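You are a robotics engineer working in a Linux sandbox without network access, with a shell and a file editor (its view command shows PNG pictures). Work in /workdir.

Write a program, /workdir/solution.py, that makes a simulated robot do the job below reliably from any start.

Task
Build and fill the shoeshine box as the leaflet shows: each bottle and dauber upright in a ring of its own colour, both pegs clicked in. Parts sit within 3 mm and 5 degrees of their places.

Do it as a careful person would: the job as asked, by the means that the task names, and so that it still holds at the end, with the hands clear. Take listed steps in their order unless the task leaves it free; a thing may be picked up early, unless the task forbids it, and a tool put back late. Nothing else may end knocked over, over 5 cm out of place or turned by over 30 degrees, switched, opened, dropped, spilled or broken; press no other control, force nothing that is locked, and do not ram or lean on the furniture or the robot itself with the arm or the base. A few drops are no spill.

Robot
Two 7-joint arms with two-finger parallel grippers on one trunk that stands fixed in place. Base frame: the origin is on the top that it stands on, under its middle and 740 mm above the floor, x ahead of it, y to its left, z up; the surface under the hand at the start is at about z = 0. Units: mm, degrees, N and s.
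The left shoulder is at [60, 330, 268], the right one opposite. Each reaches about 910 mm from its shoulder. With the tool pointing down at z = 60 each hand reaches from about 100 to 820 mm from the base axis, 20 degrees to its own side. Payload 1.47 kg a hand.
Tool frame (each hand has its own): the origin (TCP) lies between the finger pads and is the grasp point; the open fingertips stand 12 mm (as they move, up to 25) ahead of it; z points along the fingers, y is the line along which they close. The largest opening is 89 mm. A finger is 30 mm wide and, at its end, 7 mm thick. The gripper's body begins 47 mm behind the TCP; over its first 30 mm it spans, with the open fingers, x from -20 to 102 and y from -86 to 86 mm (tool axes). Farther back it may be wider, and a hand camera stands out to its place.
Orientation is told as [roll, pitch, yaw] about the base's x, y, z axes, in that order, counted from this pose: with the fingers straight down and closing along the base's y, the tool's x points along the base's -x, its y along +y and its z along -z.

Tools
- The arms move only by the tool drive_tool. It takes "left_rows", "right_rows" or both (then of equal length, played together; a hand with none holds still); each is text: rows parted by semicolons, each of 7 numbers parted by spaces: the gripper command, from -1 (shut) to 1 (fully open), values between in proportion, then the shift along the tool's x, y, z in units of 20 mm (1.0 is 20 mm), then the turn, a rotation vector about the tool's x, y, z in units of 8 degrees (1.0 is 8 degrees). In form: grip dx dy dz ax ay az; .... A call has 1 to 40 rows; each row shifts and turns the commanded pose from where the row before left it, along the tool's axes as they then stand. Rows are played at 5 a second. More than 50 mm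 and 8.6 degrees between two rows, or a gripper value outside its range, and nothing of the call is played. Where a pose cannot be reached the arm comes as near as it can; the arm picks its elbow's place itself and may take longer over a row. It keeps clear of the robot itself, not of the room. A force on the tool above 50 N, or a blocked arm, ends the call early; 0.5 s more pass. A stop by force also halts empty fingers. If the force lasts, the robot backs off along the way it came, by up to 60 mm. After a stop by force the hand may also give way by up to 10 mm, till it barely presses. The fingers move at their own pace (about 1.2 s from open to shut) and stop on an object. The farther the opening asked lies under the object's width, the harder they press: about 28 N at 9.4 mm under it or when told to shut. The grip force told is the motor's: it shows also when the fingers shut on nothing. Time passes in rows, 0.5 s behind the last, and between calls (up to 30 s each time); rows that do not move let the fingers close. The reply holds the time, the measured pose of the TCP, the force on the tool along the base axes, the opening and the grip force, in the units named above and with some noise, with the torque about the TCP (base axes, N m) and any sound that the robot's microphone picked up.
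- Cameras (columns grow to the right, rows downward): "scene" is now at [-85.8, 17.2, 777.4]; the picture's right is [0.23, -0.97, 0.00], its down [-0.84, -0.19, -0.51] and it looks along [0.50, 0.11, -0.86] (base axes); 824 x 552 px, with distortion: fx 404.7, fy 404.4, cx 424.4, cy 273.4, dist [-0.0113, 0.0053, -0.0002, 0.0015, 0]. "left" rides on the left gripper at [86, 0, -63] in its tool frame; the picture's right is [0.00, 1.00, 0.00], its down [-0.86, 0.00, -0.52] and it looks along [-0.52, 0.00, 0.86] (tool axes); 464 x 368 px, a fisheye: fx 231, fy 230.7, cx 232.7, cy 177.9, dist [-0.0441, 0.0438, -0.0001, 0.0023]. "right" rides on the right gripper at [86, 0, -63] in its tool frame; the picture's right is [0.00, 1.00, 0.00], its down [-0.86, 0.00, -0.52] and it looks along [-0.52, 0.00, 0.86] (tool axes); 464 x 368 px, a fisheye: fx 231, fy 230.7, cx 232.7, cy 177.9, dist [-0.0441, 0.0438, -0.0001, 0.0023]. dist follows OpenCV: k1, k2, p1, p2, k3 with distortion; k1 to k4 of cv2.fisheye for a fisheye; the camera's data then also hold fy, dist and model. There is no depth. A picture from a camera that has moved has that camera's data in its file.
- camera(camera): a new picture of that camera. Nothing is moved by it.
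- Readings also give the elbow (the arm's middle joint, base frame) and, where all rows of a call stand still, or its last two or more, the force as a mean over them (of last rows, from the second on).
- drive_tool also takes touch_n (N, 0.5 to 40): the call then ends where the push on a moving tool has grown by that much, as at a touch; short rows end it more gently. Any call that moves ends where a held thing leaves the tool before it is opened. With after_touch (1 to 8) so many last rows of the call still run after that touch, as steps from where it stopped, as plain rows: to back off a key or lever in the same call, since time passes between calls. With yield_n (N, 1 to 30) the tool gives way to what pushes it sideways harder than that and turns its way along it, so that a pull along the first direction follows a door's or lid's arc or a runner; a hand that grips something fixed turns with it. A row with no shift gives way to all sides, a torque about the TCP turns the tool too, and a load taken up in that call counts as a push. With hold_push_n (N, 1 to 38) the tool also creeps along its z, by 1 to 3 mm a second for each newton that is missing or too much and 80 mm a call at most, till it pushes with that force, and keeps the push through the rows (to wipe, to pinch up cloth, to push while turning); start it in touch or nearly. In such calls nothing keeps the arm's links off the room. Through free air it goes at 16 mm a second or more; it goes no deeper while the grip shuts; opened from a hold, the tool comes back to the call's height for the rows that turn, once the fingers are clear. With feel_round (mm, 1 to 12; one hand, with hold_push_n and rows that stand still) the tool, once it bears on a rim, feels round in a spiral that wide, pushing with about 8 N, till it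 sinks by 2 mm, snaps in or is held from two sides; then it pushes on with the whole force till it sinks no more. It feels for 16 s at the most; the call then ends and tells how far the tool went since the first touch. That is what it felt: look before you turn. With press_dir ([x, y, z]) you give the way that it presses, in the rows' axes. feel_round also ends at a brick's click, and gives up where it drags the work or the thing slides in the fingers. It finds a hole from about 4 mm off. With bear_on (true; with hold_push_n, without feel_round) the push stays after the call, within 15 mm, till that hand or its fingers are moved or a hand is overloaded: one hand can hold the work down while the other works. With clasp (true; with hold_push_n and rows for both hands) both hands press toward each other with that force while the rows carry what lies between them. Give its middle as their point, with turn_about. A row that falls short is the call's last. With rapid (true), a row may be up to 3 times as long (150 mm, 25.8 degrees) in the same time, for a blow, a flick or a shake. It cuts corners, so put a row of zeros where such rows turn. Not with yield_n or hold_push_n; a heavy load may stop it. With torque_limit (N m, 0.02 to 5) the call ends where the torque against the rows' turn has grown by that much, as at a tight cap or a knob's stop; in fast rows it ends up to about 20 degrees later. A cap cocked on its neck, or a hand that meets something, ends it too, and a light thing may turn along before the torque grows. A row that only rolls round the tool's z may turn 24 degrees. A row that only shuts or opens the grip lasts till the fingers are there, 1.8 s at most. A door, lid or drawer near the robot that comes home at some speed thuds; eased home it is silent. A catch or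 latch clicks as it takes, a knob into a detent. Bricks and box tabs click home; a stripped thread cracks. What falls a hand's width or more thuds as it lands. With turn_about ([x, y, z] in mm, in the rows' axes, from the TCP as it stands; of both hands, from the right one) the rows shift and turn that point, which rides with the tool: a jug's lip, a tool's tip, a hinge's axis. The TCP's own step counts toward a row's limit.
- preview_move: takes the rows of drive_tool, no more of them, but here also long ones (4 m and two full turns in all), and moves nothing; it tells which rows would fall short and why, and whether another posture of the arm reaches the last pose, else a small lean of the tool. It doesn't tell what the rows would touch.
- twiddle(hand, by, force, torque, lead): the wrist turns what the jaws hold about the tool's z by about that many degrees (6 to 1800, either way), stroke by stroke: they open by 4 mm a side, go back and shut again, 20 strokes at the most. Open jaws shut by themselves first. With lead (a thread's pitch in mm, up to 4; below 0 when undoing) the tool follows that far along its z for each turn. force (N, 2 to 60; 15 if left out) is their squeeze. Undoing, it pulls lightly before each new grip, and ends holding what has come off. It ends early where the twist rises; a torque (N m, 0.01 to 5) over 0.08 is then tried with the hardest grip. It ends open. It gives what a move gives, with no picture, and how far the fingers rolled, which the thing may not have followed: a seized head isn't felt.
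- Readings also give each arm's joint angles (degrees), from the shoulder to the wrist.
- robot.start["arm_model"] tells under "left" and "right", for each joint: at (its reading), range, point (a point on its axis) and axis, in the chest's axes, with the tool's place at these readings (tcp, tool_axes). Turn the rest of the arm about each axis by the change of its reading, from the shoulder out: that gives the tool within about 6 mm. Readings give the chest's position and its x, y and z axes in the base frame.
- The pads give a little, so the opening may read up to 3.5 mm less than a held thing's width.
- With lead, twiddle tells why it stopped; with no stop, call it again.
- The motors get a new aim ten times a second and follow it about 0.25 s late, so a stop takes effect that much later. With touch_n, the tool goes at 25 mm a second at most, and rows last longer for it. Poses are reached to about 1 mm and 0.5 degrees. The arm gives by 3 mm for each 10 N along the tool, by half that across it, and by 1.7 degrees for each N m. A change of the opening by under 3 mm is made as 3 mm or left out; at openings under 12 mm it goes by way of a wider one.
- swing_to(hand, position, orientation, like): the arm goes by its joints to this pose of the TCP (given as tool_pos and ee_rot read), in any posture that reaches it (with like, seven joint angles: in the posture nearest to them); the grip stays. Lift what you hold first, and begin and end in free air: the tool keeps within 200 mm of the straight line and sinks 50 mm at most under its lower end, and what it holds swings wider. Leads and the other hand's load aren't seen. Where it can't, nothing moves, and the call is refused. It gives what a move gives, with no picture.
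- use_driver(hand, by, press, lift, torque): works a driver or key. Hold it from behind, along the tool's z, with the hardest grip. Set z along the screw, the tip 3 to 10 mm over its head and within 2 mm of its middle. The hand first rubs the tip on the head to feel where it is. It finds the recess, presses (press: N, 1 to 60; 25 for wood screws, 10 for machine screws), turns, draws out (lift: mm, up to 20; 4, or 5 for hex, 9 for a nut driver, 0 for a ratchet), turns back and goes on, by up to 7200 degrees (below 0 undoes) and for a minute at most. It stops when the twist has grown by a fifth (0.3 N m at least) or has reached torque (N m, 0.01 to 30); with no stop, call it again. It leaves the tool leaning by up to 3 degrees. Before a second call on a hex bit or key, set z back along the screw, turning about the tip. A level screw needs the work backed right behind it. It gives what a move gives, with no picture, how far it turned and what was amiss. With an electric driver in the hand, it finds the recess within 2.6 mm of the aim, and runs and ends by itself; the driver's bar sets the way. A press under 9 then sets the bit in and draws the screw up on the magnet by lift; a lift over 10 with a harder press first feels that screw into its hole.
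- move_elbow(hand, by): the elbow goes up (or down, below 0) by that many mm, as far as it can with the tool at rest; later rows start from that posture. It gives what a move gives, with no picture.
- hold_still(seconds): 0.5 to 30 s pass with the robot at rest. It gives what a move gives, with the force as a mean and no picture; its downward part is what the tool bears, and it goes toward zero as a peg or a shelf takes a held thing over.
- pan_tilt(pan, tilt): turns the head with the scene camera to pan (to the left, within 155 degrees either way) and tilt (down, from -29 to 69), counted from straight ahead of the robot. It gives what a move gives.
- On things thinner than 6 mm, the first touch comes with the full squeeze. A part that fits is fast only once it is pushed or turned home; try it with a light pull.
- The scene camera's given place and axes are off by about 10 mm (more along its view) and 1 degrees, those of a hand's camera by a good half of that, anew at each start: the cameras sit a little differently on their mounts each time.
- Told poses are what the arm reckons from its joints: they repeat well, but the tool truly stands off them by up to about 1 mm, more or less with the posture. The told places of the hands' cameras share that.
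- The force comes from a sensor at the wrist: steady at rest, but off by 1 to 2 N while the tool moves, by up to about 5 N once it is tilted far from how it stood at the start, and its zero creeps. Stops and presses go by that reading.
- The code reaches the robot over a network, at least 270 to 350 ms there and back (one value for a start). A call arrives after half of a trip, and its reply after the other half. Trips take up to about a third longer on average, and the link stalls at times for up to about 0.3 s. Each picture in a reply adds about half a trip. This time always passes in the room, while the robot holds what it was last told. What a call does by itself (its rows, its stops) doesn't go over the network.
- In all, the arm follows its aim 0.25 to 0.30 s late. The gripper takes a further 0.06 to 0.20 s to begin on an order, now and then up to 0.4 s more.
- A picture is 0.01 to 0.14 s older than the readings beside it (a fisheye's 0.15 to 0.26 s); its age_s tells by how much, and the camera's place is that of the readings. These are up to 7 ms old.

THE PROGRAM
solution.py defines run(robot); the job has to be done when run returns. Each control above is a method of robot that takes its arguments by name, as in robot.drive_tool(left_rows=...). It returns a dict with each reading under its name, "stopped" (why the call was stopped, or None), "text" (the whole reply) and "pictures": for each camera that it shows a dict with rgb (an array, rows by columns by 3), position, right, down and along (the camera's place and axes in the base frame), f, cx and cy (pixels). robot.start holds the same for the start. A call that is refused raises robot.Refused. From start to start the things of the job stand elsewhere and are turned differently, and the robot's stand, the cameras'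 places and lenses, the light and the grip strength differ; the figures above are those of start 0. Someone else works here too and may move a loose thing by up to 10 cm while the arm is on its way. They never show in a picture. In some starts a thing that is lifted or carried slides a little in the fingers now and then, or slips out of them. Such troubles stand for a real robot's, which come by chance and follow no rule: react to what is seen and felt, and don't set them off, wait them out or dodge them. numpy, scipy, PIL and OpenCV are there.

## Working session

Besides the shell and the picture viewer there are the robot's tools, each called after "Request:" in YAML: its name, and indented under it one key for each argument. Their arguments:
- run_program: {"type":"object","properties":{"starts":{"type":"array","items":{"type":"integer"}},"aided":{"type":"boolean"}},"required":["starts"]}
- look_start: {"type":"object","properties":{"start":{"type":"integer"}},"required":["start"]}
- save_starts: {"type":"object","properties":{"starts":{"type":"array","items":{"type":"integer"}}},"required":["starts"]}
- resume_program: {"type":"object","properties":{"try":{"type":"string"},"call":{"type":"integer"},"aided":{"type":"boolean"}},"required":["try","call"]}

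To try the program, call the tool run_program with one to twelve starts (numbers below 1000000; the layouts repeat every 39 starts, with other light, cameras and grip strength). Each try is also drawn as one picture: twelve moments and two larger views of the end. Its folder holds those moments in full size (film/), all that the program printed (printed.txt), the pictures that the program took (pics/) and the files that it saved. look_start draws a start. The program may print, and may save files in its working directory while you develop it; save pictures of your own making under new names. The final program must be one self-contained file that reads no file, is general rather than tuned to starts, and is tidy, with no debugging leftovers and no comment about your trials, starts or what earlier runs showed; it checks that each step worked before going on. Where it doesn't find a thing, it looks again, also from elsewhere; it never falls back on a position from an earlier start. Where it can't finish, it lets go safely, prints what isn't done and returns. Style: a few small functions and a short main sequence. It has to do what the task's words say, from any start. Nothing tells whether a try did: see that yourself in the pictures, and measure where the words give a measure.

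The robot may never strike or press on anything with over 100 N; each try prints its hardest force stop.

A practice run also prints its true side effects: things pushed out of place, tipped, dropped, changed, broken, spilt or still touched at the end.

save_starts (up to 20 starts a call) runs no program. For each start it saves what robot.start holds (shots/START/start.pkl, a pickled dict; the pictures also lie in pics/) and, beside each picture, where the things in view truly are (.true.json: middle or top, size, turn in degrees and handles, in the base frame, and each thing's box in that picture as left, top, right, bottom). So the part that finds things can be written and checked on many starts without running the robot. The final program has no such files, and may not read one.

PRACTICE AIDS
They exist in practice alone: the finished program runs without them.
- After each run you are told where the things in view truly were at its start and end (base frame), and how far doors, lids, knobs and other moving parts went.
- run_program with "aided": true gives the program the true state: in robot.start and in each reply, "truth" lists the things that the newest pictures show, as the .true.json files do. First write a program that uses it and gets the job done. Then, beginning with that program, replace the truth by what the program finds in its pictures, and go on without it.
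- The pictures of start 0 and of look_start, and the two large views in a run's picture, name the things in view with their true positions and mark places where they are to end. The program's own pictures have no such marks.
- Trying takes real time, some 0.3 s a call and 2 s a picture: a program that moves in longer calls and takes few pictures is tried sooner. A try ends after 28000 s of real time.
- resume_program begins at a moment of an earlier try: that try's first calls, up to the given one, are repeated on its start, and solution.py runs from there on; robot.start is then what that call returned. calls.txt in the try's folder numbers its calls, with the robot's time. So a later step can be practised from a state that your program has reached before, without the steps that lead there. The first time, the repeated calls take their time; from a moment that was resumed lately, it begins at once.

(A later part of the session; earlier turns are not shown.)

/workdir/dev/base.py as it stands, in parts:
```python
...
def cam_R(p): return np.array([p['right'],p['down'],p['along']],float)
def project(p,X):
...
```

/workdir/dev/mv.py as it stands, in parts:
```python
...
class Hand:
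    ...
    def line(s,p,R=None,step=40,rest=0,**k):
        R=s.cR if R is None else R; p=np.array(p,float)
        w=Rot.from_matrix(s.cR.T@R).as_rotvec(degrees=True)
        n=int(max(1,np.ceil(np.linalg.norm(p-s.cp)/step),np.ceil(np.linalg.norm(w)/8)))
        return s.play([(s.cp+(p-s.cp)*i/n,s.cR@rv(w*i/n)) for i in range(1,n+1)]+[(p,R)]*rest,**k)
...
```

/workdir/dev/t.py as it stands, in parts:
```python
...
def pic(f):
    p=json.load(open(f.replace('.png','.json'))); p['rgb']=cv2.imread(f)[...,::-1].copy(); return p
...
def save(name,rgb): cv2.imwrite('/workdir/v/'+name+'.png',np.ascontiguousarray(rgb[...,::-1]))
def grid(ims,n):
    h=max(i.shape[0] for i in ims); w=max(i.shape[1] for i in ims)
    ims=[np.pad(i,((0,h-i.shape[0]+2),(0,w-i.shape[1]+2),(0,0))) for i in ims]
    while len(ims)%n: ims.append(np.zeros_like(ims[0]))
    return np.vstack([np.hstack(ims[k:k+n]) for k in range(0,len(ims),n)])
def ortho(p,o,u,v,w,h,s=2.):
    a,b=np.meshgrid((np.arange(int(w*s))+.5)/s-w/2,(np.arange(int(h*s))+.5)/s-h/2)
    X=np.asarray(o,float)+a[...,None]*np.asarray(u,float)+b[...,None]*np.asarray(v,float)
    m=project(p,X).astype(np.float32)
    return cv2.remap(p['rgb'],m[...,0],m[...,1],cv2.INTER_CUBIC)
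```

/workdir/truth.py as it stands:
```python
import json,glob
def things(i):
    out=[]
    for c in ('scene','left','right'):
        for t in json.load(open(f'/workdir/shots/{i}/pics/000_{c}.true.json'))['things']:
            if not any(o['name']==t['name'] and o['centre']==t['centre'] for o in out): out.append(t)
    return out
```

View /workdir/v/a.png

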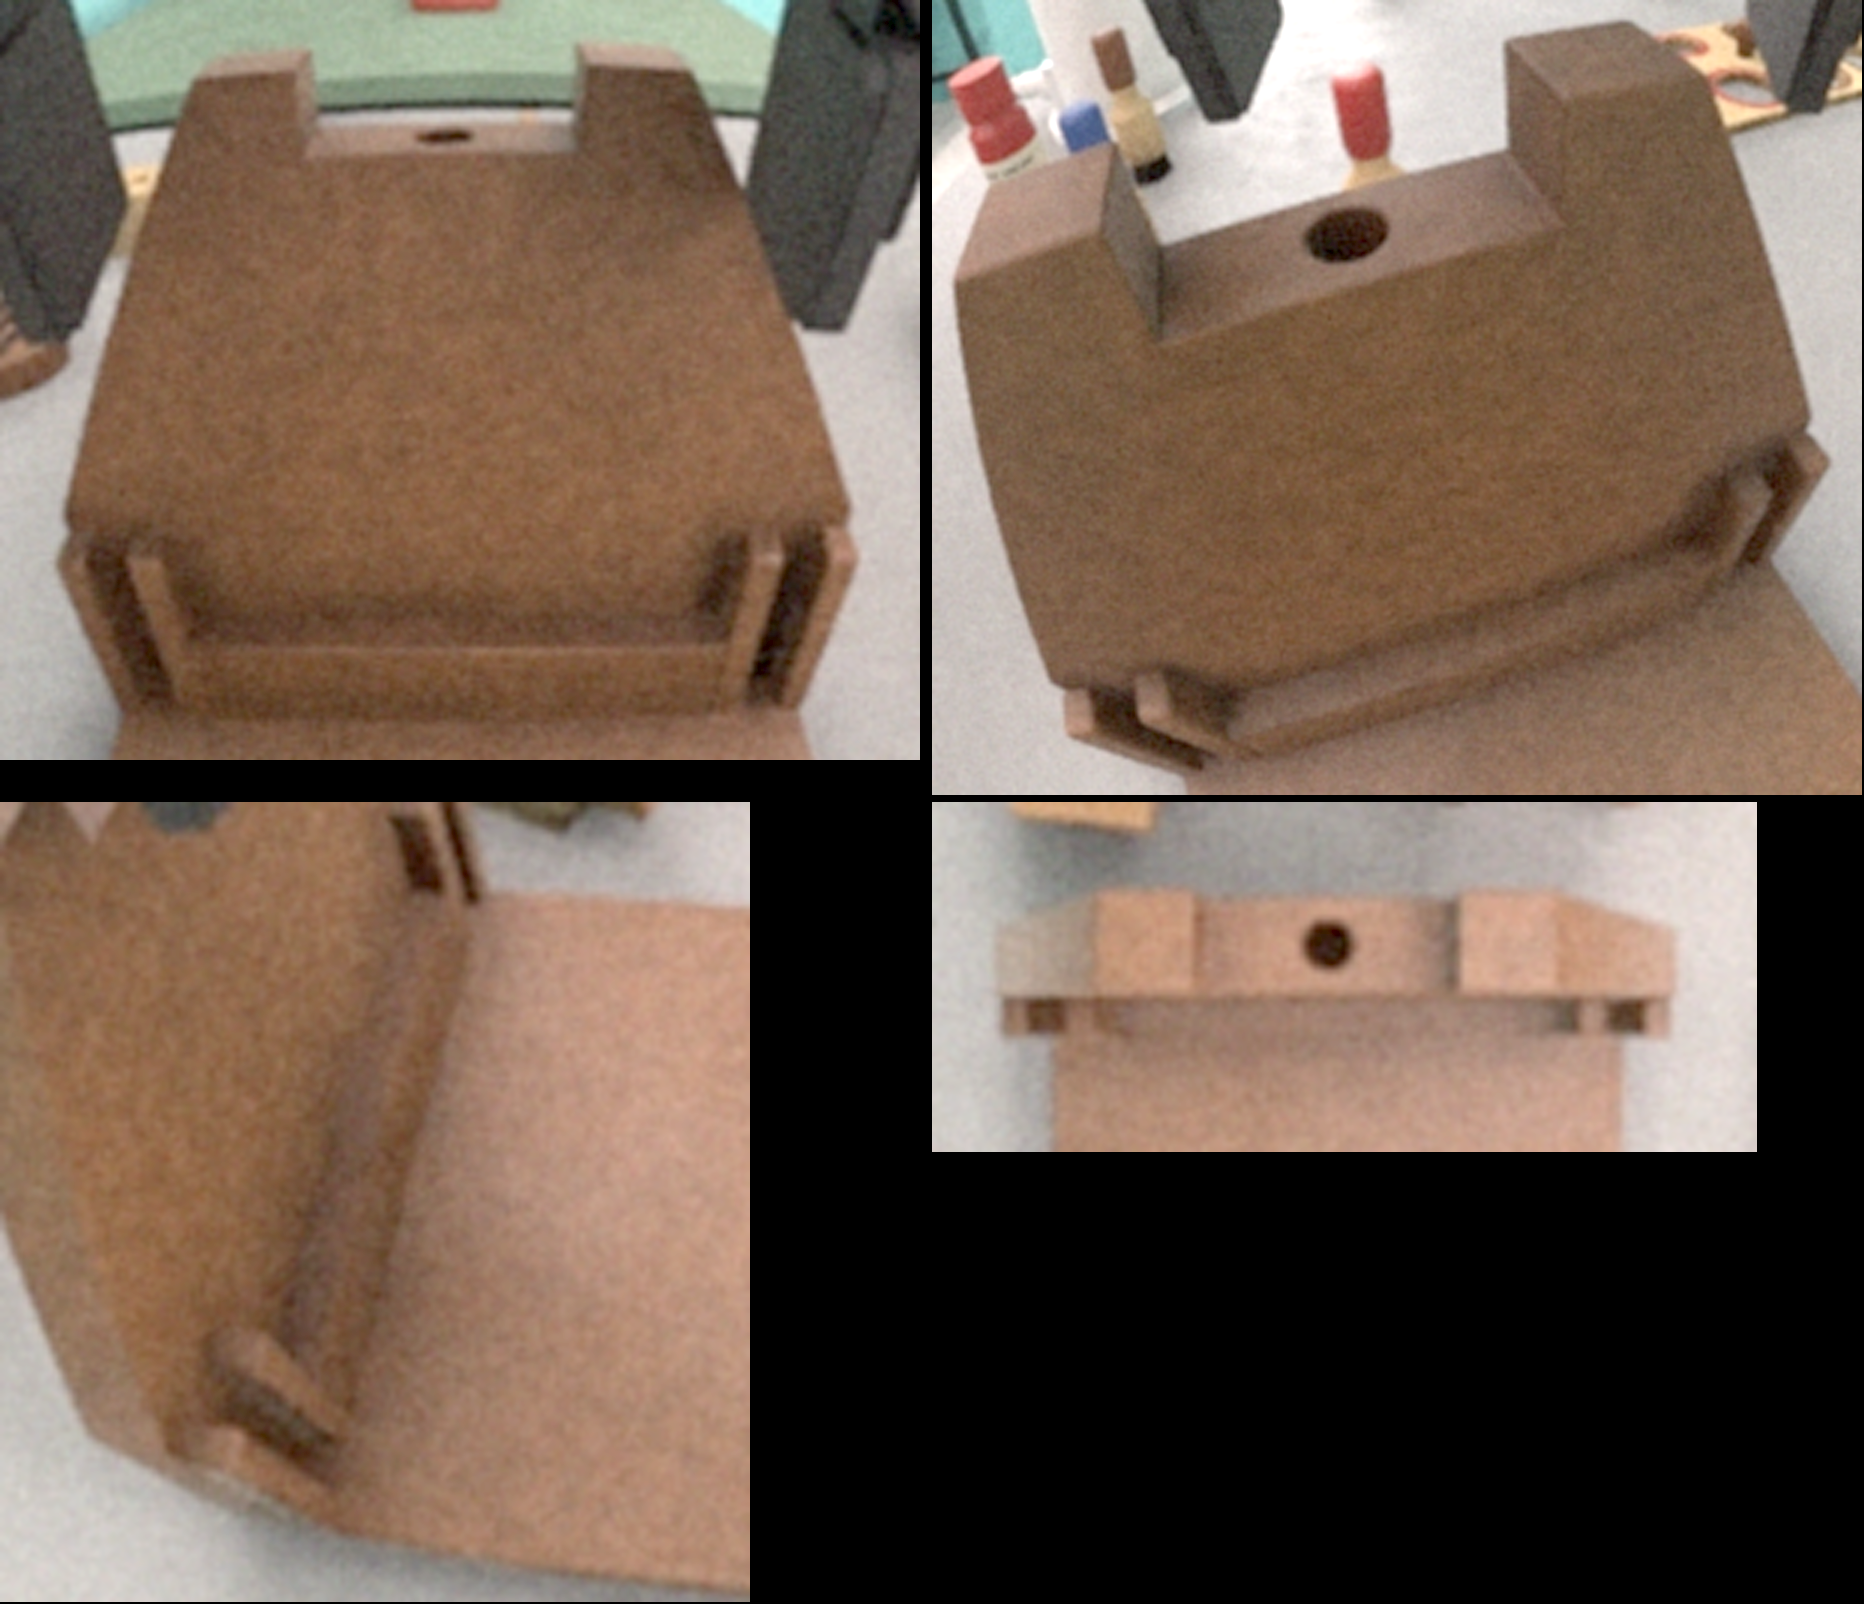

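```bash
cd /workdir/dev; cat > ef.py <<'E'
from t import *
from scipy.spatial import ConvexHull
from scipy.optimize import least_squares
np.set_printoptions(precision=2,suppress=True,linewidth=160)
def rz(a): return Rot.from_euler('z',a,degrees=True).as_matrix()
def rv(v): return Rot.from_rotvec(v,degrees=True).as_matrix()
def prism(poly,axis,lo,hi):
    poly=np.array(poly,float); return np.array([np.insert(poly,axis,v,1) for v in (lo,hi)])
def box(x0,x1,y0,y1,z0,z1): return prism([(x0,y0),(x1,y0),(x1,y1),(x0,y1)],2,z0,z1)
def mirror(solids,axis):
    s=np.ones(3); s[axis]=-1; return solids+[v*s for v in solids]
def planes(v): return np.unique(ConvexHull(v.reshape(-1,3)).equations.round(6),axis=0)
def inside(pl,X,m=0): return np.any([(X@p[:,:3].T+p[:,3]<m).all(-1) for p in pl],0)
def blocked(pl,X,eye,shrink=.25):
    out=np.zeros(len(X),bool)
    for p in pl:
        a=X@p[:,:3].T+p[:,3]+shrink; b=p[:,:3]@eye+p[:,3]+shrink
        with np.errstate(all='ignore'): t=a/(a-b)
        lo=np.where((a>0)&(b<=0),t,0).max(1); hi=np.where((a<=0)&(b>0),t,1).min(1)
        out|=(lo<hi)&~((a>0)&(b>0)).any(1)
    return out
class Model:
    """fn(d)->dict(solids,circles,lathes,lines); sample topology frozen at construction"""
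    def __init__(s,fn,d,step=3.):
        s.fn=fn; s.d=dict(d); g=fn(d); s.n=[max(1,int(np.linalg.norm(b-a)/step)) for a,b in s.segs(g)]
        s.nc=[max(12,int(2*np.pi*c[3]/step)) for c in s.circs(g)]
        X,T=s.fixed(g); pl=s.planes(d)
        u=np.cross(T,[.31,.53,.79]); u/=np.linalg.norm(u,axis=1)[:,None]; w=np.cross(T,u)
        k=sum(inside(pl,X+.2*(np.cos(a)*u+np.sin(a)*w)).astype(int) for a in np.arange(36)*np.pi/18+.01)
        s.keep=(np.abs(k-18)>2)&(k<35); s.keep[sum(s.n)-sum(s.n[len(s.n)-len(g.get('lines',[])):]):]=True
    def planes(s,d):
        g=s.fn(d); pl=[planes(v) for v in g.get('solids',[])+g.get('hidden',[])]
        a=np.arange(16)*np.pi/8
        for x,y,prof in g.get('lathes',[]):
            for (r0,z0),(r1,z1) in zip(prof,prof[1:]):
                if z1>z0: pl.append(planes(np.array([np.c_[x+r*np.cos(a),y+r*np.sin(a),z+0*a] for r,z in((r0,z0),(r1,z1))])))
        return pl
    def segs(s,g):
        o=[]
        for v in g.get('solids',[]):
            n=v.shape[1]
            for i in range(n): o+=[(v[0,i],v[0,(i+1)%n]),(v[1,i],v[1,(i+1)%n]),(v[0,i],v[1,i])]
        return o+[(np.array(a,float),np.array(b,float)) for a,b in g.get('lines',[])]
    def circs(s,g): return g.get('circles',[])+[(x,y,z,r) for x,y,prof in g.get('lathes',[]) for r,z in prof]
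    def fixed(s,g):
        X=[];T=[]
        for (a,b),n in zip(s.segs(g),s.n):
            X.append(a+(b-a)*((np.arange(n)+.5)/n)[:,None]); T.append(np.tile((b-a)/np.linalg.norm(b-a),(n,1)))
        for (x,y,z,r),n in zip(s.circs(g),s.nc):
            a=np.arange(n)*2*np.pi/n; X.append(np.c_[x+r*np.cos(a),y+r*np.sin(a),z+0*a]); T.append(np.c_[-np.sin(a),np.cos(a),0*a])
        return np.vstack(X),np.vstack(T)
    def samples(s,d,eye):
        g=s.fn(d); X,T=s.fixed(g); X,T=[X[s.keep]],[T[s.keep]]
        for (x,y,prof),(_,_,p0) in zip(g.get('lathes',[]),s.fn(s.d).get('lathes',[])):
            e=eye-[x,y,0]; D=np.hypot(e[0],e[1]); az=np.arctan2(e[1],e[0])
            for (r0,z0),(r1,z1),(q0,q1) in zip(prof,prof[1:],zip(p0,p0[1:])):
                n=int((q1[1]-q0[1])/2.5)
                if n<1: continue
                c=np.clip((r0+(r1-r0)/(z1-z0)*(e[2]-z0))/D,-1,1); f=((np.arange(n)+.5)/n)[:,None]
                for a in (az+np.arccos(c),az-np.arccos(c)):
                    A,B=[np.array([x+r*np.cos(a),y+r*np.sin(a),z]) for r,z in((r0,z0),(r1,z1))]
                    X.append(A+(B-A)*f); T.append(np.tile((B-A)/np.linalg.norm(B-A),(n,1)))
        return np.vstack(X),np.vstack(T)
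def corrected(p,c):
    q=dict(p); M=cam_R(p); U,_,V=np.linalg.svd(M); M=U@V
    q['position']=np.array(p['position'])+M.T@c[:3]; M=(M.T@rv(c[3:6])).T
    q['right'],q['down'],q['along']=M
    if len(c)>6:
        q['f']=p['f']*(1+c[6]/100); q['fy']=p['fy']*(1+c[6]/100); q['cx']=p['cx']+c[7]; q['cy']=p['cy']+c[8]; q['dist']=np.array(p['dist'])+[c[9]/100,0,0,0]+([0] if 0 else 0)
    return q
def finger_mask(p):
    if p['model']!='fisheye': return np.ones(p['rgb'].shape[:2],bool)
    m=np.ones((368,464),np.uint8); 
    cv2.fillPoly(m,[np.array([(0,367),(0,300),(60,270),(108,212),(160,212),(168,255),(130,322),(340,322),(300,255),(308,212),(360,212),(405,270),(463,300),(463,367)])],0)
    v,u=np.mgrid[:368,:464]; return (m>0)&(np.hypot(u-p['cx'],v-p['cy'])<238)
def measure(p,X,T,pl_local,R,t,reach,others=(),mask=None,thr=2.5):
    """X,T local; returns idx, measured uv, normal, strength"""
    eye=R.T@(np.array(p['position'])-t); W=X@R.T+t
    uv=project(p,W); d=project(p,W+T@R.T*.5)-uv; ln=np.linalg.norm(d,axis=1); d/=ln[:,None]+1e-9; n=np.c_[-d[:,1],d[:,0]]
    H,Wd=p['rgb'].shape[:2]; ok=(uv>4).all(1)&(uv[:,0]<Wd-5)&(uv[:,1]<H-5)&((W-p['position'])@np.array(p['along'])>10)
    ok&=~blocked(pl_local,X,eye)
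    for pl,Ro,to in others: ok&=~blocked(pl,(W-to)@Ro,Ro.T@(np.array(p['position'])-to))
    i=np.flatnonzero(ok); mask=finger_mask(p) if mask is None else mask
    i=i[mask[uv[i,1].astype(int),uv[i,0].astype(int)]]
    if not len(i): return i,uv[i],n[i],np.zeros(0),uv[i]
    D=uv[i][:,None]-uv[i][None]; dn=np.abs((D*n[i][:,None]).sum(2)); dt=np.abs((D*d[i][:,None]).sum(2))
    lone=~((dn>.5)&(dn<3.2)&(dt<2.2)).any(1); i=i[lone&(ln[i]>.12*np.median(ln[i]))]
    if not len(i): return i,uv[i],n[i],np.zeros(0),uv[i]
    s=np.arange(-reach-2,reach+2.01,.5); img=p['rgb'].astype(np.float32)
    prof=0
    for o in (-1.2,0,1.2):
        g=(uv[i,None]+s[None,:,None]*n[i,None]+o*d[i,None]).astype(np.float32)
        prof=prof+cv2.remap(img,g[...,0],g[...,1],cv2.INTER_CUBIC,borderMode=cv2.BORDER_REPLICATE)/3
    G=np.linalg.norm(prof[:,4:]-prof[:,:-4]+prof[:,3:-1]-prof[:,1:-3],axis=2)/3/np.sqrt(3); s=s[2:-2]
    pk=(G[:,1:-1]>=G[:,:-2])&(G[:,1:-1]>G[:,2:]); sc=np.where(pk,np.sqrt(G[:,1:-1])*np.exp(-.5*(s[1:-1]/(.8*reach))**2),0)
    k=sc.argmax(1)+1; r=np.arange(len(i)); a,b,c=G[r,k-1],G[r,k],G[r,k+1]
    off=s[k]+.25*(a-c)/(a-2*b+c-1e-9); good=(sc.max(1)>0)&(b>thr*2)
    return i[good],(uv[i]+off[:,None]*n[i])[good],n[i][good],b[good],uv[i]
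def pose_of(x): return rv([x[3],x[4],0])@rz(x[5]),np.array(x[:3])
def bundle(pics,objs,cams,free_d,reaches=(8,5,3,2,2),intr=False,pic_sigma=(.4,.06),verbose=True,cam_sigma=1.,skip=()):
    """pics: list of (camname,pic,[obj keys]); objs: key->dict(model,x(6),free(list)); cams name->c"""
    models=list({id(o['model']):o['model'] for o in objs.values()}.values()); dd={id(m):dict(getattr(m,'cur',m.d)) for m in models}
    pe=np.zeros((len(pics),6)); nc=10 if intr else 6
    for k in cams: cams[k]=np.r_[cams[k],np.zeros(10)][:nc]
    slots=[(o['x'],j) for o in objs.values() for j in o['free']]+[(c,j) for c in cams.values() for j in range(nc)]+[(pe[i],j) for i in range(len(pics)) for j in range(6)]+[(dd[id(m)],k) for m in models for k in m.d if k in free_d]
    def cam(i): return corrected(corrected(pics[i][1],cams[pics[i][0]]),pe[i])
    for reach in reaches:
        pls={id(m):m.planes(dd[id(m)]) for m in models}; obs=[]
        for i,(cn,p,keys) in enumerate(pics):
            q=cam(i)
            for k in keys:
                o=objs[k]; m=o['model']; R,t=pose_of(o['x']); eye=R.T@(q['position']-t); X,T=m.samples(dd[id(m)],eye)
                oth=[(pls[id(objs[j]['model'])],*pose_of(objs[j]['x'])) for j in keys if j!=k]
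                idx,uv,n,g,allv=measure(q,X,T,pls[id(m)],R,t,reach,oth,p.get('mask'))
                if len(idx): obs.append((i,k,idx,uv,n,np.clip(g/15,0,1),eye,allv))
        def one(ob,cache):
            i,k,idx,uv,n,w,eye,_=ob; o=objs[k]; m=o['model']; R,t=pose_of(o['x'])
            key=(id(m),i if m.fn(m.d).get('lathes') else 0,k)
            if key not in cache: cache[key]=m.samples(dd[id(m)],eye)[0]
            return ((project(cam(i),cache[key][idx]@R.T+t)-uv)*n).sum(1)
        for it in range(2):
            c0={}; r0=[one(ob,c0) for ob in obs]; st=np.cumsum([0]+[len(r) for r in r0]); J=np.zeros((st[-1],len(slots)),np.float32)
            for j,(a,b) in enumerate(slots):
                a[b]+=.01; isd=isinstance(a,dict); cache={} if isd else c0
                for u,ob in enumerate(obs):
                    if a is objs[ob[1]]['x'] or a is cams[pics[ob[0]][0]] or (not isd and a.base is pe and np.shares_memory(a,pe[ob[0]])) or a is dd[id(objs[ob[1]]['model'])]:
                        J[st[u]:st[u+1],j]=(one(ob,cache)-r0[u])/.01
                a[b]-=.01
            r=np.concatenate(r0); w0=np.concatenate([ob[5] for ob in obs])**2/.6**2
            lam=np.zeros(len(slots)); cur=np.zeros(len(slots))
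            for j,(a,b) in enumerate(slots):
                if isinstance(a,dict): lam[j]=1/2.**2
                elif a.base is pe: lam[j]=1/pic_sigma[b//3]**2; cur[j]=a[b]
                elif any(a is c for c in cams.values()): lam[j]=1/(cam_sigma*[5,5,5,1,1,1,1,3,3,1][b])**2; cur[j]=a[b] if cam_sigma>=1 else 0
                else: lam[j]=1e-3
            dx=np.zeros(len(slots))
            for _ in range(5):
                e=r+J@dx; w=w0/(1+(e/(.2*reach))**2); H=(J.T*w)@J+np.diag(lam); dx=-np.linalg.solve(H,(J.T*w)@r+lam*cur)
            for (a,b),v in zip(slots,dx): a[b]+=v
        if verbose: print('reach',reach,'n',len(r),'mad %.3f'%(1.48*np.median(np.abs(r+J@dx))))
    sd=np.sqrt(np.diag(np.linalg.inv(H)))
    for m in models: m.cur=dd[id(m)]
    if verbose:
        for k,c in cams.items(): print(k,c)
        for k,o in objs.items(): print(k,o['x'])
        print(' '.join('%s=%.2f(%.2f)'%(b,a[b],s) for (a,b),s in zip(slots,sd) if isinstance(a,dict)))
        print('pic err rms',np.sqrt((pe**2).mean(0)))
    def draw(i,s=3,crop=True):
        im=cv2.resize(pics[i][1]['rgb'],None,fx=s,fy=s,interpolation=cv2.INTER_CUBIC); A=[]
        im=(255*(im/255.)**.7).astype(np.uint8)
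        for ob in obs:
            if ob[0]==i:
                for u in ob[7]: cv2.circle(im,tuple(((u+.5)*s-.5).round().astype(int)),1,(0,255,0),-1); A.append(u)
                for u,e in zip(ob[3],one(ob,{})):
                    if abs(e)>.6: cv2.circle(im,tuple(((u+.5)*s-.5).round().astype(int)),1,(255,0,255),-1)
        if crop and A:
            lo=np.maximum((np.min(A,0)-8)*s,0).astype(int); hi=((np.max(A,0)+8)*s).astype(int); im=im[lo[1]:hi[1],lo[0]:hi[0]]
        return im[::-1,::-1]
    return draw,pe
E
cat > models.py <<'E'
from ef import *
FD=dict(L=142,W=80,fz=10,xi=126,zs=64,yt=34,H=150,yn=20.6,zn=136,xr=118,zr=60,y1=74,y2=65,y3=59,zl=30,xl=118,hx=134,hr=4.2,y0=80)
def frame(d):
    g=type('D',(),d); ym=g.W+(g.yt-g.W)*(g.zn-g.zs)/(g.H-g.zs)
    end=[prism([(-g.W,0),(g.W,0),(g.W,g.zs),(ym,g.zn),(-ym,g.zn),(-g.W,g.zs)],0,g.xi,g.L),box(g.xl,g.xi,-g.y3,g.y3,g.fz,g.zl)]
    end+=mirror([prism([(g.yn,g.zn),(ym,g.zn),(g.yt,g.H),(g.yn,g.H)],0,g.xi,g.L),box(g.xr,g.xi,g.y1,g.y0,g.fz,g.zr),box(g.xr,g.xi,g.y3,g.y2,g.fz,g.zr)],1)
    return dict(solids=mirror(end,0)+[box(-g.xi,g.xi,-g.W,g.W,0,g.fz)],circles=[(s*g.hx,0,g.zn,g.hr) for s in(1,-1)])
E
cat > m1.py <<'E'
from models import *
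P=lambda n:pic(f'../runs/007_start33/pics/{n:03d}_right.png')
M=Model(frame,FD)
objs={'a':dict(model=M,x=np.array([323,-35,0,0,0,-90.]),free=[0,1,5]),'b':dict(model=M,x=np.array([363,-110,0,0,0,-66.]),free=[0,1,5])}
pics=[('r',P(n),['a']) for n in (5,10,13,15)]+[('r',P(n),['b']) for n in (31,33,39,41,44,48,50)]
cams={'r':np.zeros(6)}
bundle(pics,objs,cams,[],reaches=(12,8,6))
draw,pe=bundle(pics,objs,cams,set(FD)-{'L','W','H'},reaches=(6,5,4,3,2,2))
save('a',grid([draw(i) for i in (1,3,4,7)],2))
E
time python3 m1.py
```

```text
Traceback (most recent call last):
  File "/workdir/dev/m1.py", line 5, in <module>
    pics=[('r',P(n),['a']) for n in (5,10,13,15)]+[('r',P(n),['b']) for n in (31,33,39,41,44,48,50)]
               ~^^^
  File "/workdir/dev/m1.py", line 2, in <lambda>
    P=lambda n:pic(f'../runs/007_start33/pics/{n:03d}_right.png')
               ~~~^^^^^^^^^^^^^^^^^^^^^^^^^^^^^^^^^^^^^^^^^^^^^^^
  File "/workdir/dev/t.py", line 7, in pic
    p=json.load(open(f.replace('.png','.json'))); p['rgb']=cv2.imread(f)[...,::-1].copy(); return p
                ~~~~^^^^^^^^^^^^^^^^^^^^^^^^^^^
FileNotFoundError: [Errno 2] No such file or directory: '../runs/007_start33/pics/005_right.json'

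real	0m0.668s
user	0m0.692s
sys	0m0.082s
```

View /workdir/v/a.png

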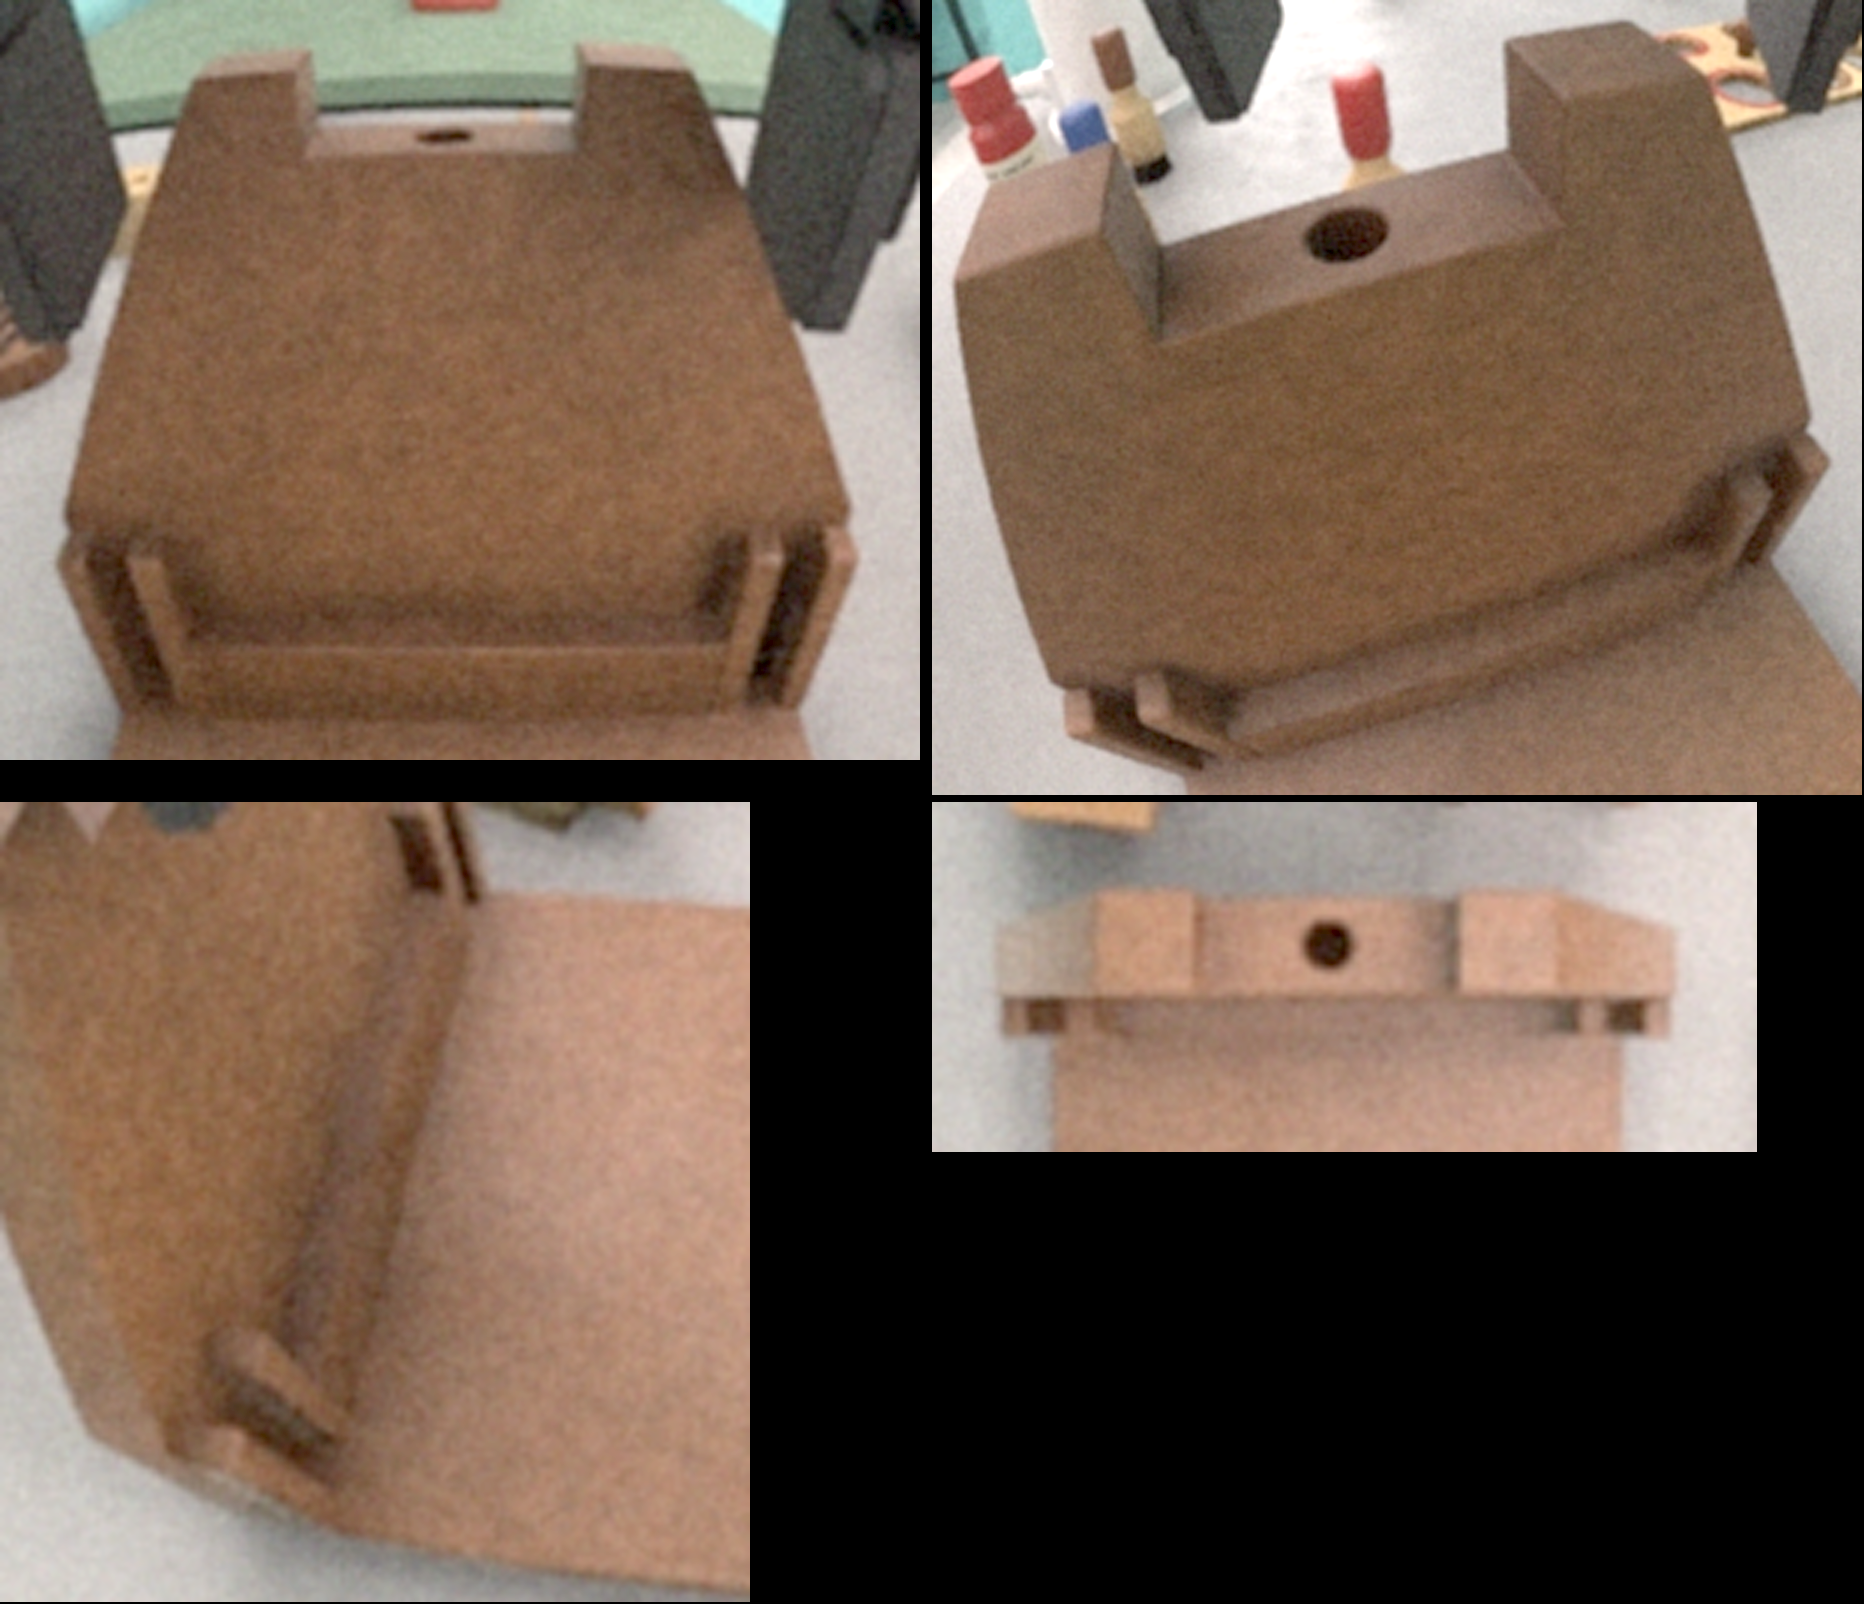

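```bash
cd /workdir/dev; sed -i 's/for n in (5,10,13,15)/for n in (10,13,15)/; s/for i in (1,3,4,7)/for i in (0,2,3,6)/' m1.py; time python3 m1.py
```

```text
reach 12 n 3725 mad 1.075
reach 8 n 3740 mad 0.654
reach 6 n 3637 mad 0.580
r [-4.98 -4.96 -3.89  0.09  0.41  0.43]
a [322.99 -35.09   0.     0.     0.   -90.51]
b [ 364.04 -110.89    0.      0.      0.    -66.37]

pic err rms [0.17 0.47 0.78 0.07 0.05 0.03]
reach 6 n 3677 mad 0.327
reach 5 n 3592 mad 0.325
reach 4 n 3486 mad 0.307
reach 3 n 3457 mad 0.273
reach 2 n 3394 mad 0.259
reach 2 n 3403 mad 0.255
r [-4.95 -5.23 -5.7  -0.07  0.48  0.38]
a [323.36 -35.41   0.     0.     0.   -90.43]
b [ 363.76 -111.42    0.      0.      0.    -66.28]
fz=11.77(0.14) xi=126.58(0.06) zs=65.17(0.16) yt=35.73(0.08) yn=20.69(0.06) zn=136.08(0.08) xr=116.80(0.10) zr=63.12(0.30) y1=78.90(0.16) y2=62.99(0.19) y3=59.05(0.35) zl=27.30(0.36) xl=117.08(0.17) hx=134.32(0.10) hr=4.27(0.06) y0=78.93(0.17)
pic err rms [0.06 0.21 0.46 0.03 0.03 0.02]
real	0m9.407s
user	0m10.864s
sys	0m0.547s
```

View /workdir/v/a.png

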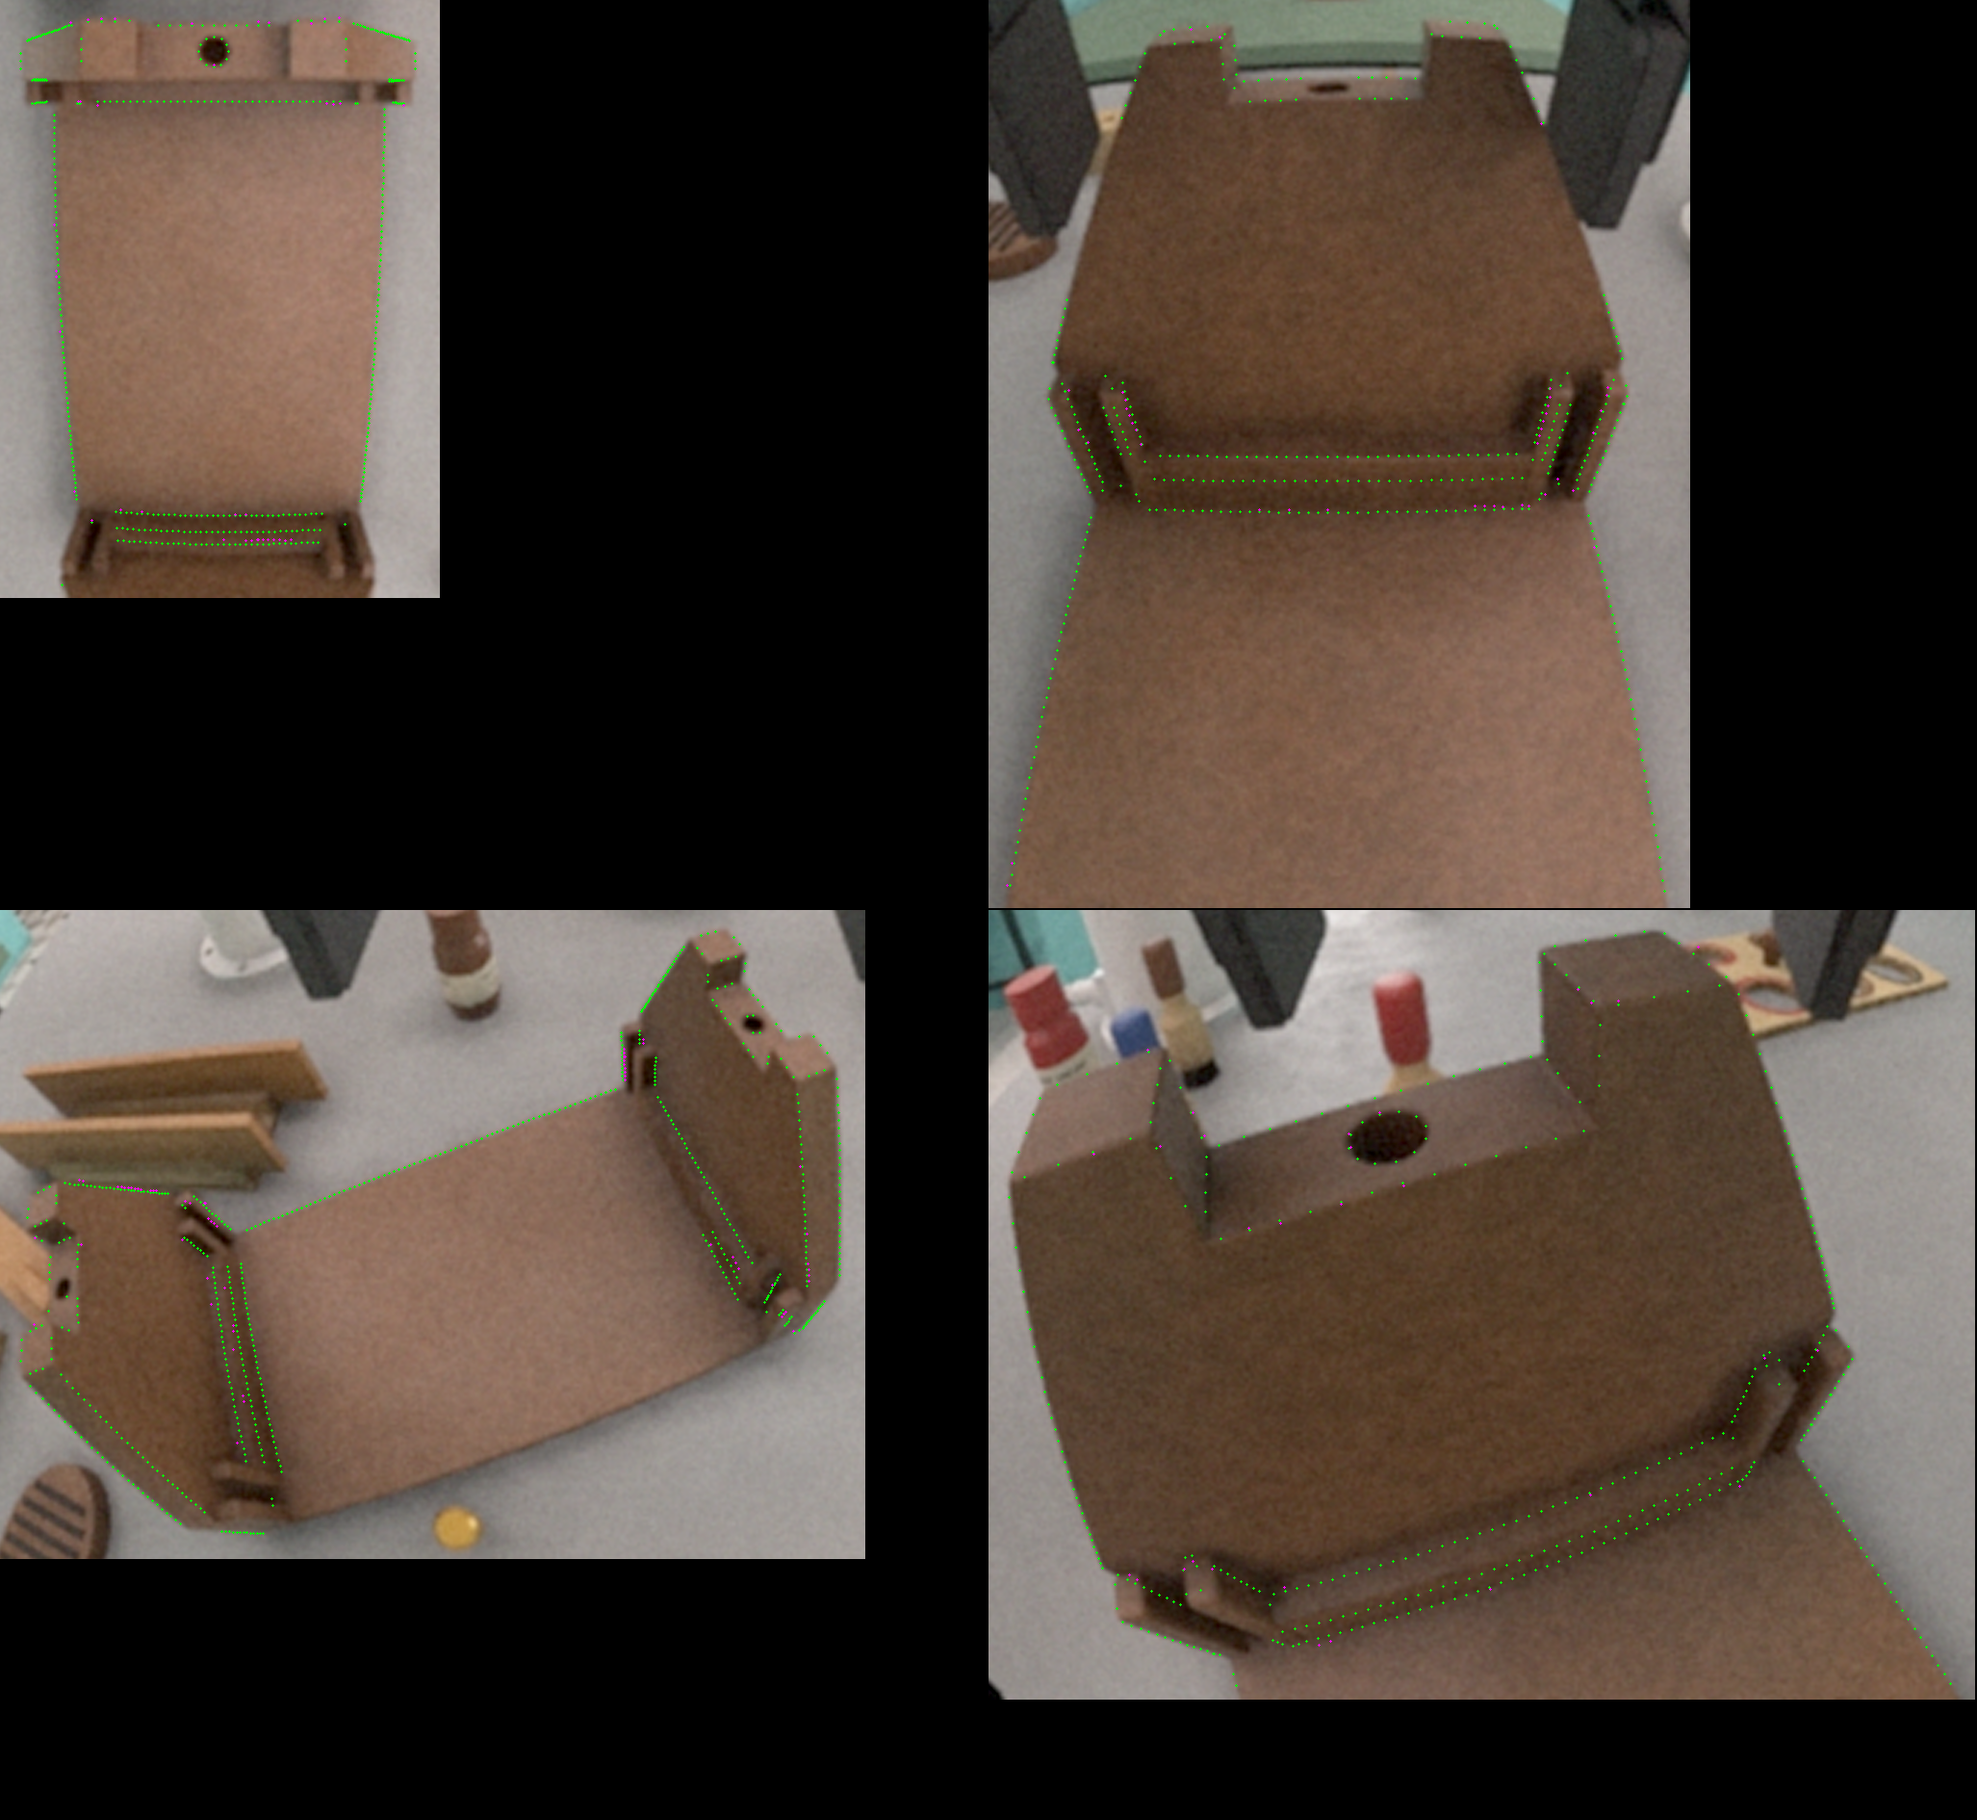

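```bash
cd /workdir/dev; cat > m1.py <<'E'
from models import *
P=lambda n:pic(f'../runs/007_start33/pics/{n:03d}_right.png')
FD.update(fz=12,zs=65,yt=35.7,xr=116.5,zr=62,y1=73.5,y2=64,y3=58,zl=38,xl=116.5,y0=79)
M=Model(frame,FD)
objs={'a':dict(model=M,x=np.array([323.3,-35.4,0,0,0,-90.4]),free=[0,1,5]),'b':dict(model=M,x=np.array([363.7,-111.4,0,0,0,-66.3]),free=[0,1,5])}
pics=[('r',P(n),['a']) for n in (10,13,15)]+[('r',P(n),['b']) for n in (31,33,39,41,44,48,50)]
cams={'r':np.array([-4.95,-5.23,-5.7,-0.07,0.48,0.38])}
draw,pe=bundle(pics,objs,cams,set(FD)-{'L','W','H'},reaches=(3,2,2,2))
draw,pe=bundle(pics,objs,cams,set(FD)-{'L','W','H'},reaches=(2,2,2),intr=True)
draw,pe=bundle(pics,objs,cams,set(FD),reaches=(2,2,2),intr=True,pic_sigma=(.2,.03))
print(pe)
ims=[]
for i,k,sx in ((2,'a',1),(1,'a',1),(6,'b',-1)):
    q=corrected(corrected(pics[i][1],cams['r']),pe[i]); R,t=pose_of(objs[k]['x'])
    im=ortho(q,R@[sx*116.3,0,40]+t,R[:,1],[0,0,-1],170,70,6); im=(255*np.clip(im/140,0,1)**.8).astype(np.uint8)
    for y in range(-80,81,5): cv2.line(im,(int((y+85)*6),0),(int((y+85)*6),8 if y%10 else 16),(0,255,0))
    for z in range(10,71,10): cv2.line(im,(500,int((75-z)*6)),(520,int((75-z)*6)),(0,255,0)); cv2.putText(im,str(z),(525,int((75-z)*6)),0,.4,(0,255,0))
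    ims.append(im)
    pr=ortho(q,R@[sx*116.3,0,52]+t,R[:,1],[0,0,-1],170,12,10).astype(float).mean((0,2)); g=np.abs(np.gradient(cv2.GaussianBlur(pr[None],(0,0),3)[0]))
    print([round((j+.5)/10-85,1) for j in range(1,len(g)-1) if g[j]>g[j-1] and g[j]>g[j+1] and g[j]>.25])
save('a',grid(ims,1))
E
time python3 m1.py
```

```text
reach 3 n 3445 mad 0.281
reach 2 n 3386 mad 0.254
reach 2 n 3374 mad 0.247
reach 2 n 3372 mad 0.248
r [-4.92 -5.43 -6.01 -0.11  0.5   0.37]
a [323.45 -35.78   0.     0.     0.   -90.43]
b [ 363.74 -111.5     0.      0.      0.    -66.26]
fz=11.89(0.14) xi=126.52(0.06) zs=65.46(0.16) yt=35.83(0.07) yn=20.74(0.06) zn=136.03(0.07) xr=116.75(0.15) zr=62.39(0.25) y1=73.16(0.14) y2=63.43(0.13) y3=56.95(0.21) zl=37.25(0.32) xl=117.09(0.15) hx=134.31(0.10) hr=4.28(0.06) y0=79.38(0.12)
pic err rms [0.06 0.23 0.42 0.04 0.02 0.02]
reach 2 n 3364 mad 0.262
reach 2 n 3368 mad 0.247
reach 2 n 3379 mad 0.248
r [-4.93 -5.3  -5.66 -0.34  0.39  0.38 -0.11 -0.41  0.95 -0.04]
a [323.46 -35.85   0.     0.     0.   -90.46]
b [ 363.77 -111.39    0.      0.      0.    -66.26]
fz=11.85(0.16) xi=126.53(0.06) zs=65.46(0.17) yt=35.81(0.08) yn=20.72(0.06) zn=136.05(0.07) xr=116.64(0.15) zr=62.53(0.26) y1=73.06(0.14) y2=63.34(0.13) y3=56.90(0.21) zl=37.32(0.33) xl=117.16(0.16) hx=134.33(0.10) hr=4.27(0.06) y0=79.26(0.12)
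pic err rms [0.07 0.23 0.38 0.04 0.02 0.02]
reach 2 n 3367 mad 0.269
reach 2 n 3361 mad 0.266
reach 2 n 3356 mad 0.264
r [-5.22 -5.99 -4.14 -0.26  0.37  0.34  0.27 -0.51  0.52 -0.22]
a [323.15 -36.53   0.     0.     0.   -90.43]
b [ 363.87 -110.62    0.      0.      0.    -66.22]
L=141.04(0.13) W=79.77(0.11) fz=10.56(0.26) xi=125.74(0.12) zs=63.76(0.29) yt=35.64(0.08) H=148.45(0.25) yn=20.61(0.06) zn=134.64(0.25) xr=116.09(0.16) zr=61.55(0.33) y1=72.55(0.15) y2=62.92(0.14) y3=56.46(0.21) zl=36.52(0.36) xl=116.70(0.19) hx=133.38(0.15) hr=4.25(0.06) y0=78.74(0.14)
pic err rms [0.05 0.24 0.17 0.02 0.01 0.01]
[[ 0.01  0.29  0.09 -0.03 -0.01  0.  ]
 [ 0.01  0.05  0.08 -0.    0.   -0.  ]
 [-0.02 -0.34 -0.2   0.02  0.01  0.01]
 [-0.08 -0.04 -0.23  0.02 -0.01 -0.01]
 [ 0.08  0.15  0.07 -0.02  0.01  0.01]
 [ 0.04 -0.28  0.35  0.   -0.01  0.  ]
 [-0.07 -0.19 -0.23  0.01  0.01  0.01]
 [-0.05  0.37  0.07 -0.04 -0.01  0.  ]
 [ 0.04  0.19 -0.08 -0.   -0.   -0.01]
 [ 0.03 -0.22  0.06  0.04  0.    0.  ]]
[-78.8, -72.5, -63.0, -56.5, -52.8, -47.4, -45.1, -7.5, 2.5, 4.2, 47.8, 52.4, 55.8, 62.8, 72.9, 78.8]
[-78.7, -73.2, -68.5, -66.0, -62.5, -59.4, -56.5, -54.0, -49.1, -45.8, -42.2, -19.0, -17.8, 0.2, 19.8, 39.3, 42.5, 52.1, 55.4, 57.1, 59.2, 62.6, 72.8, 79.2]
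[-79.0, -73.5, -71.2, -63.2, -58.0, -56.1, -54.5, -46.5, -45.2, -38.4, -32.0, -21.4, -20.2, -17.3, -9.5, -1.2, 5.7, 8.2, 9.8, 12.3, 18.8, 20.0, 22.3, 27.8, 39.5, 40.8, 43.2, 46.3, 52.4, 57.3, 58.9, 63.4, 69.6, 72.4, 74.2, 78.9]
real	0m11.491s
user	0m13.487s
sys	0m0.415s
```

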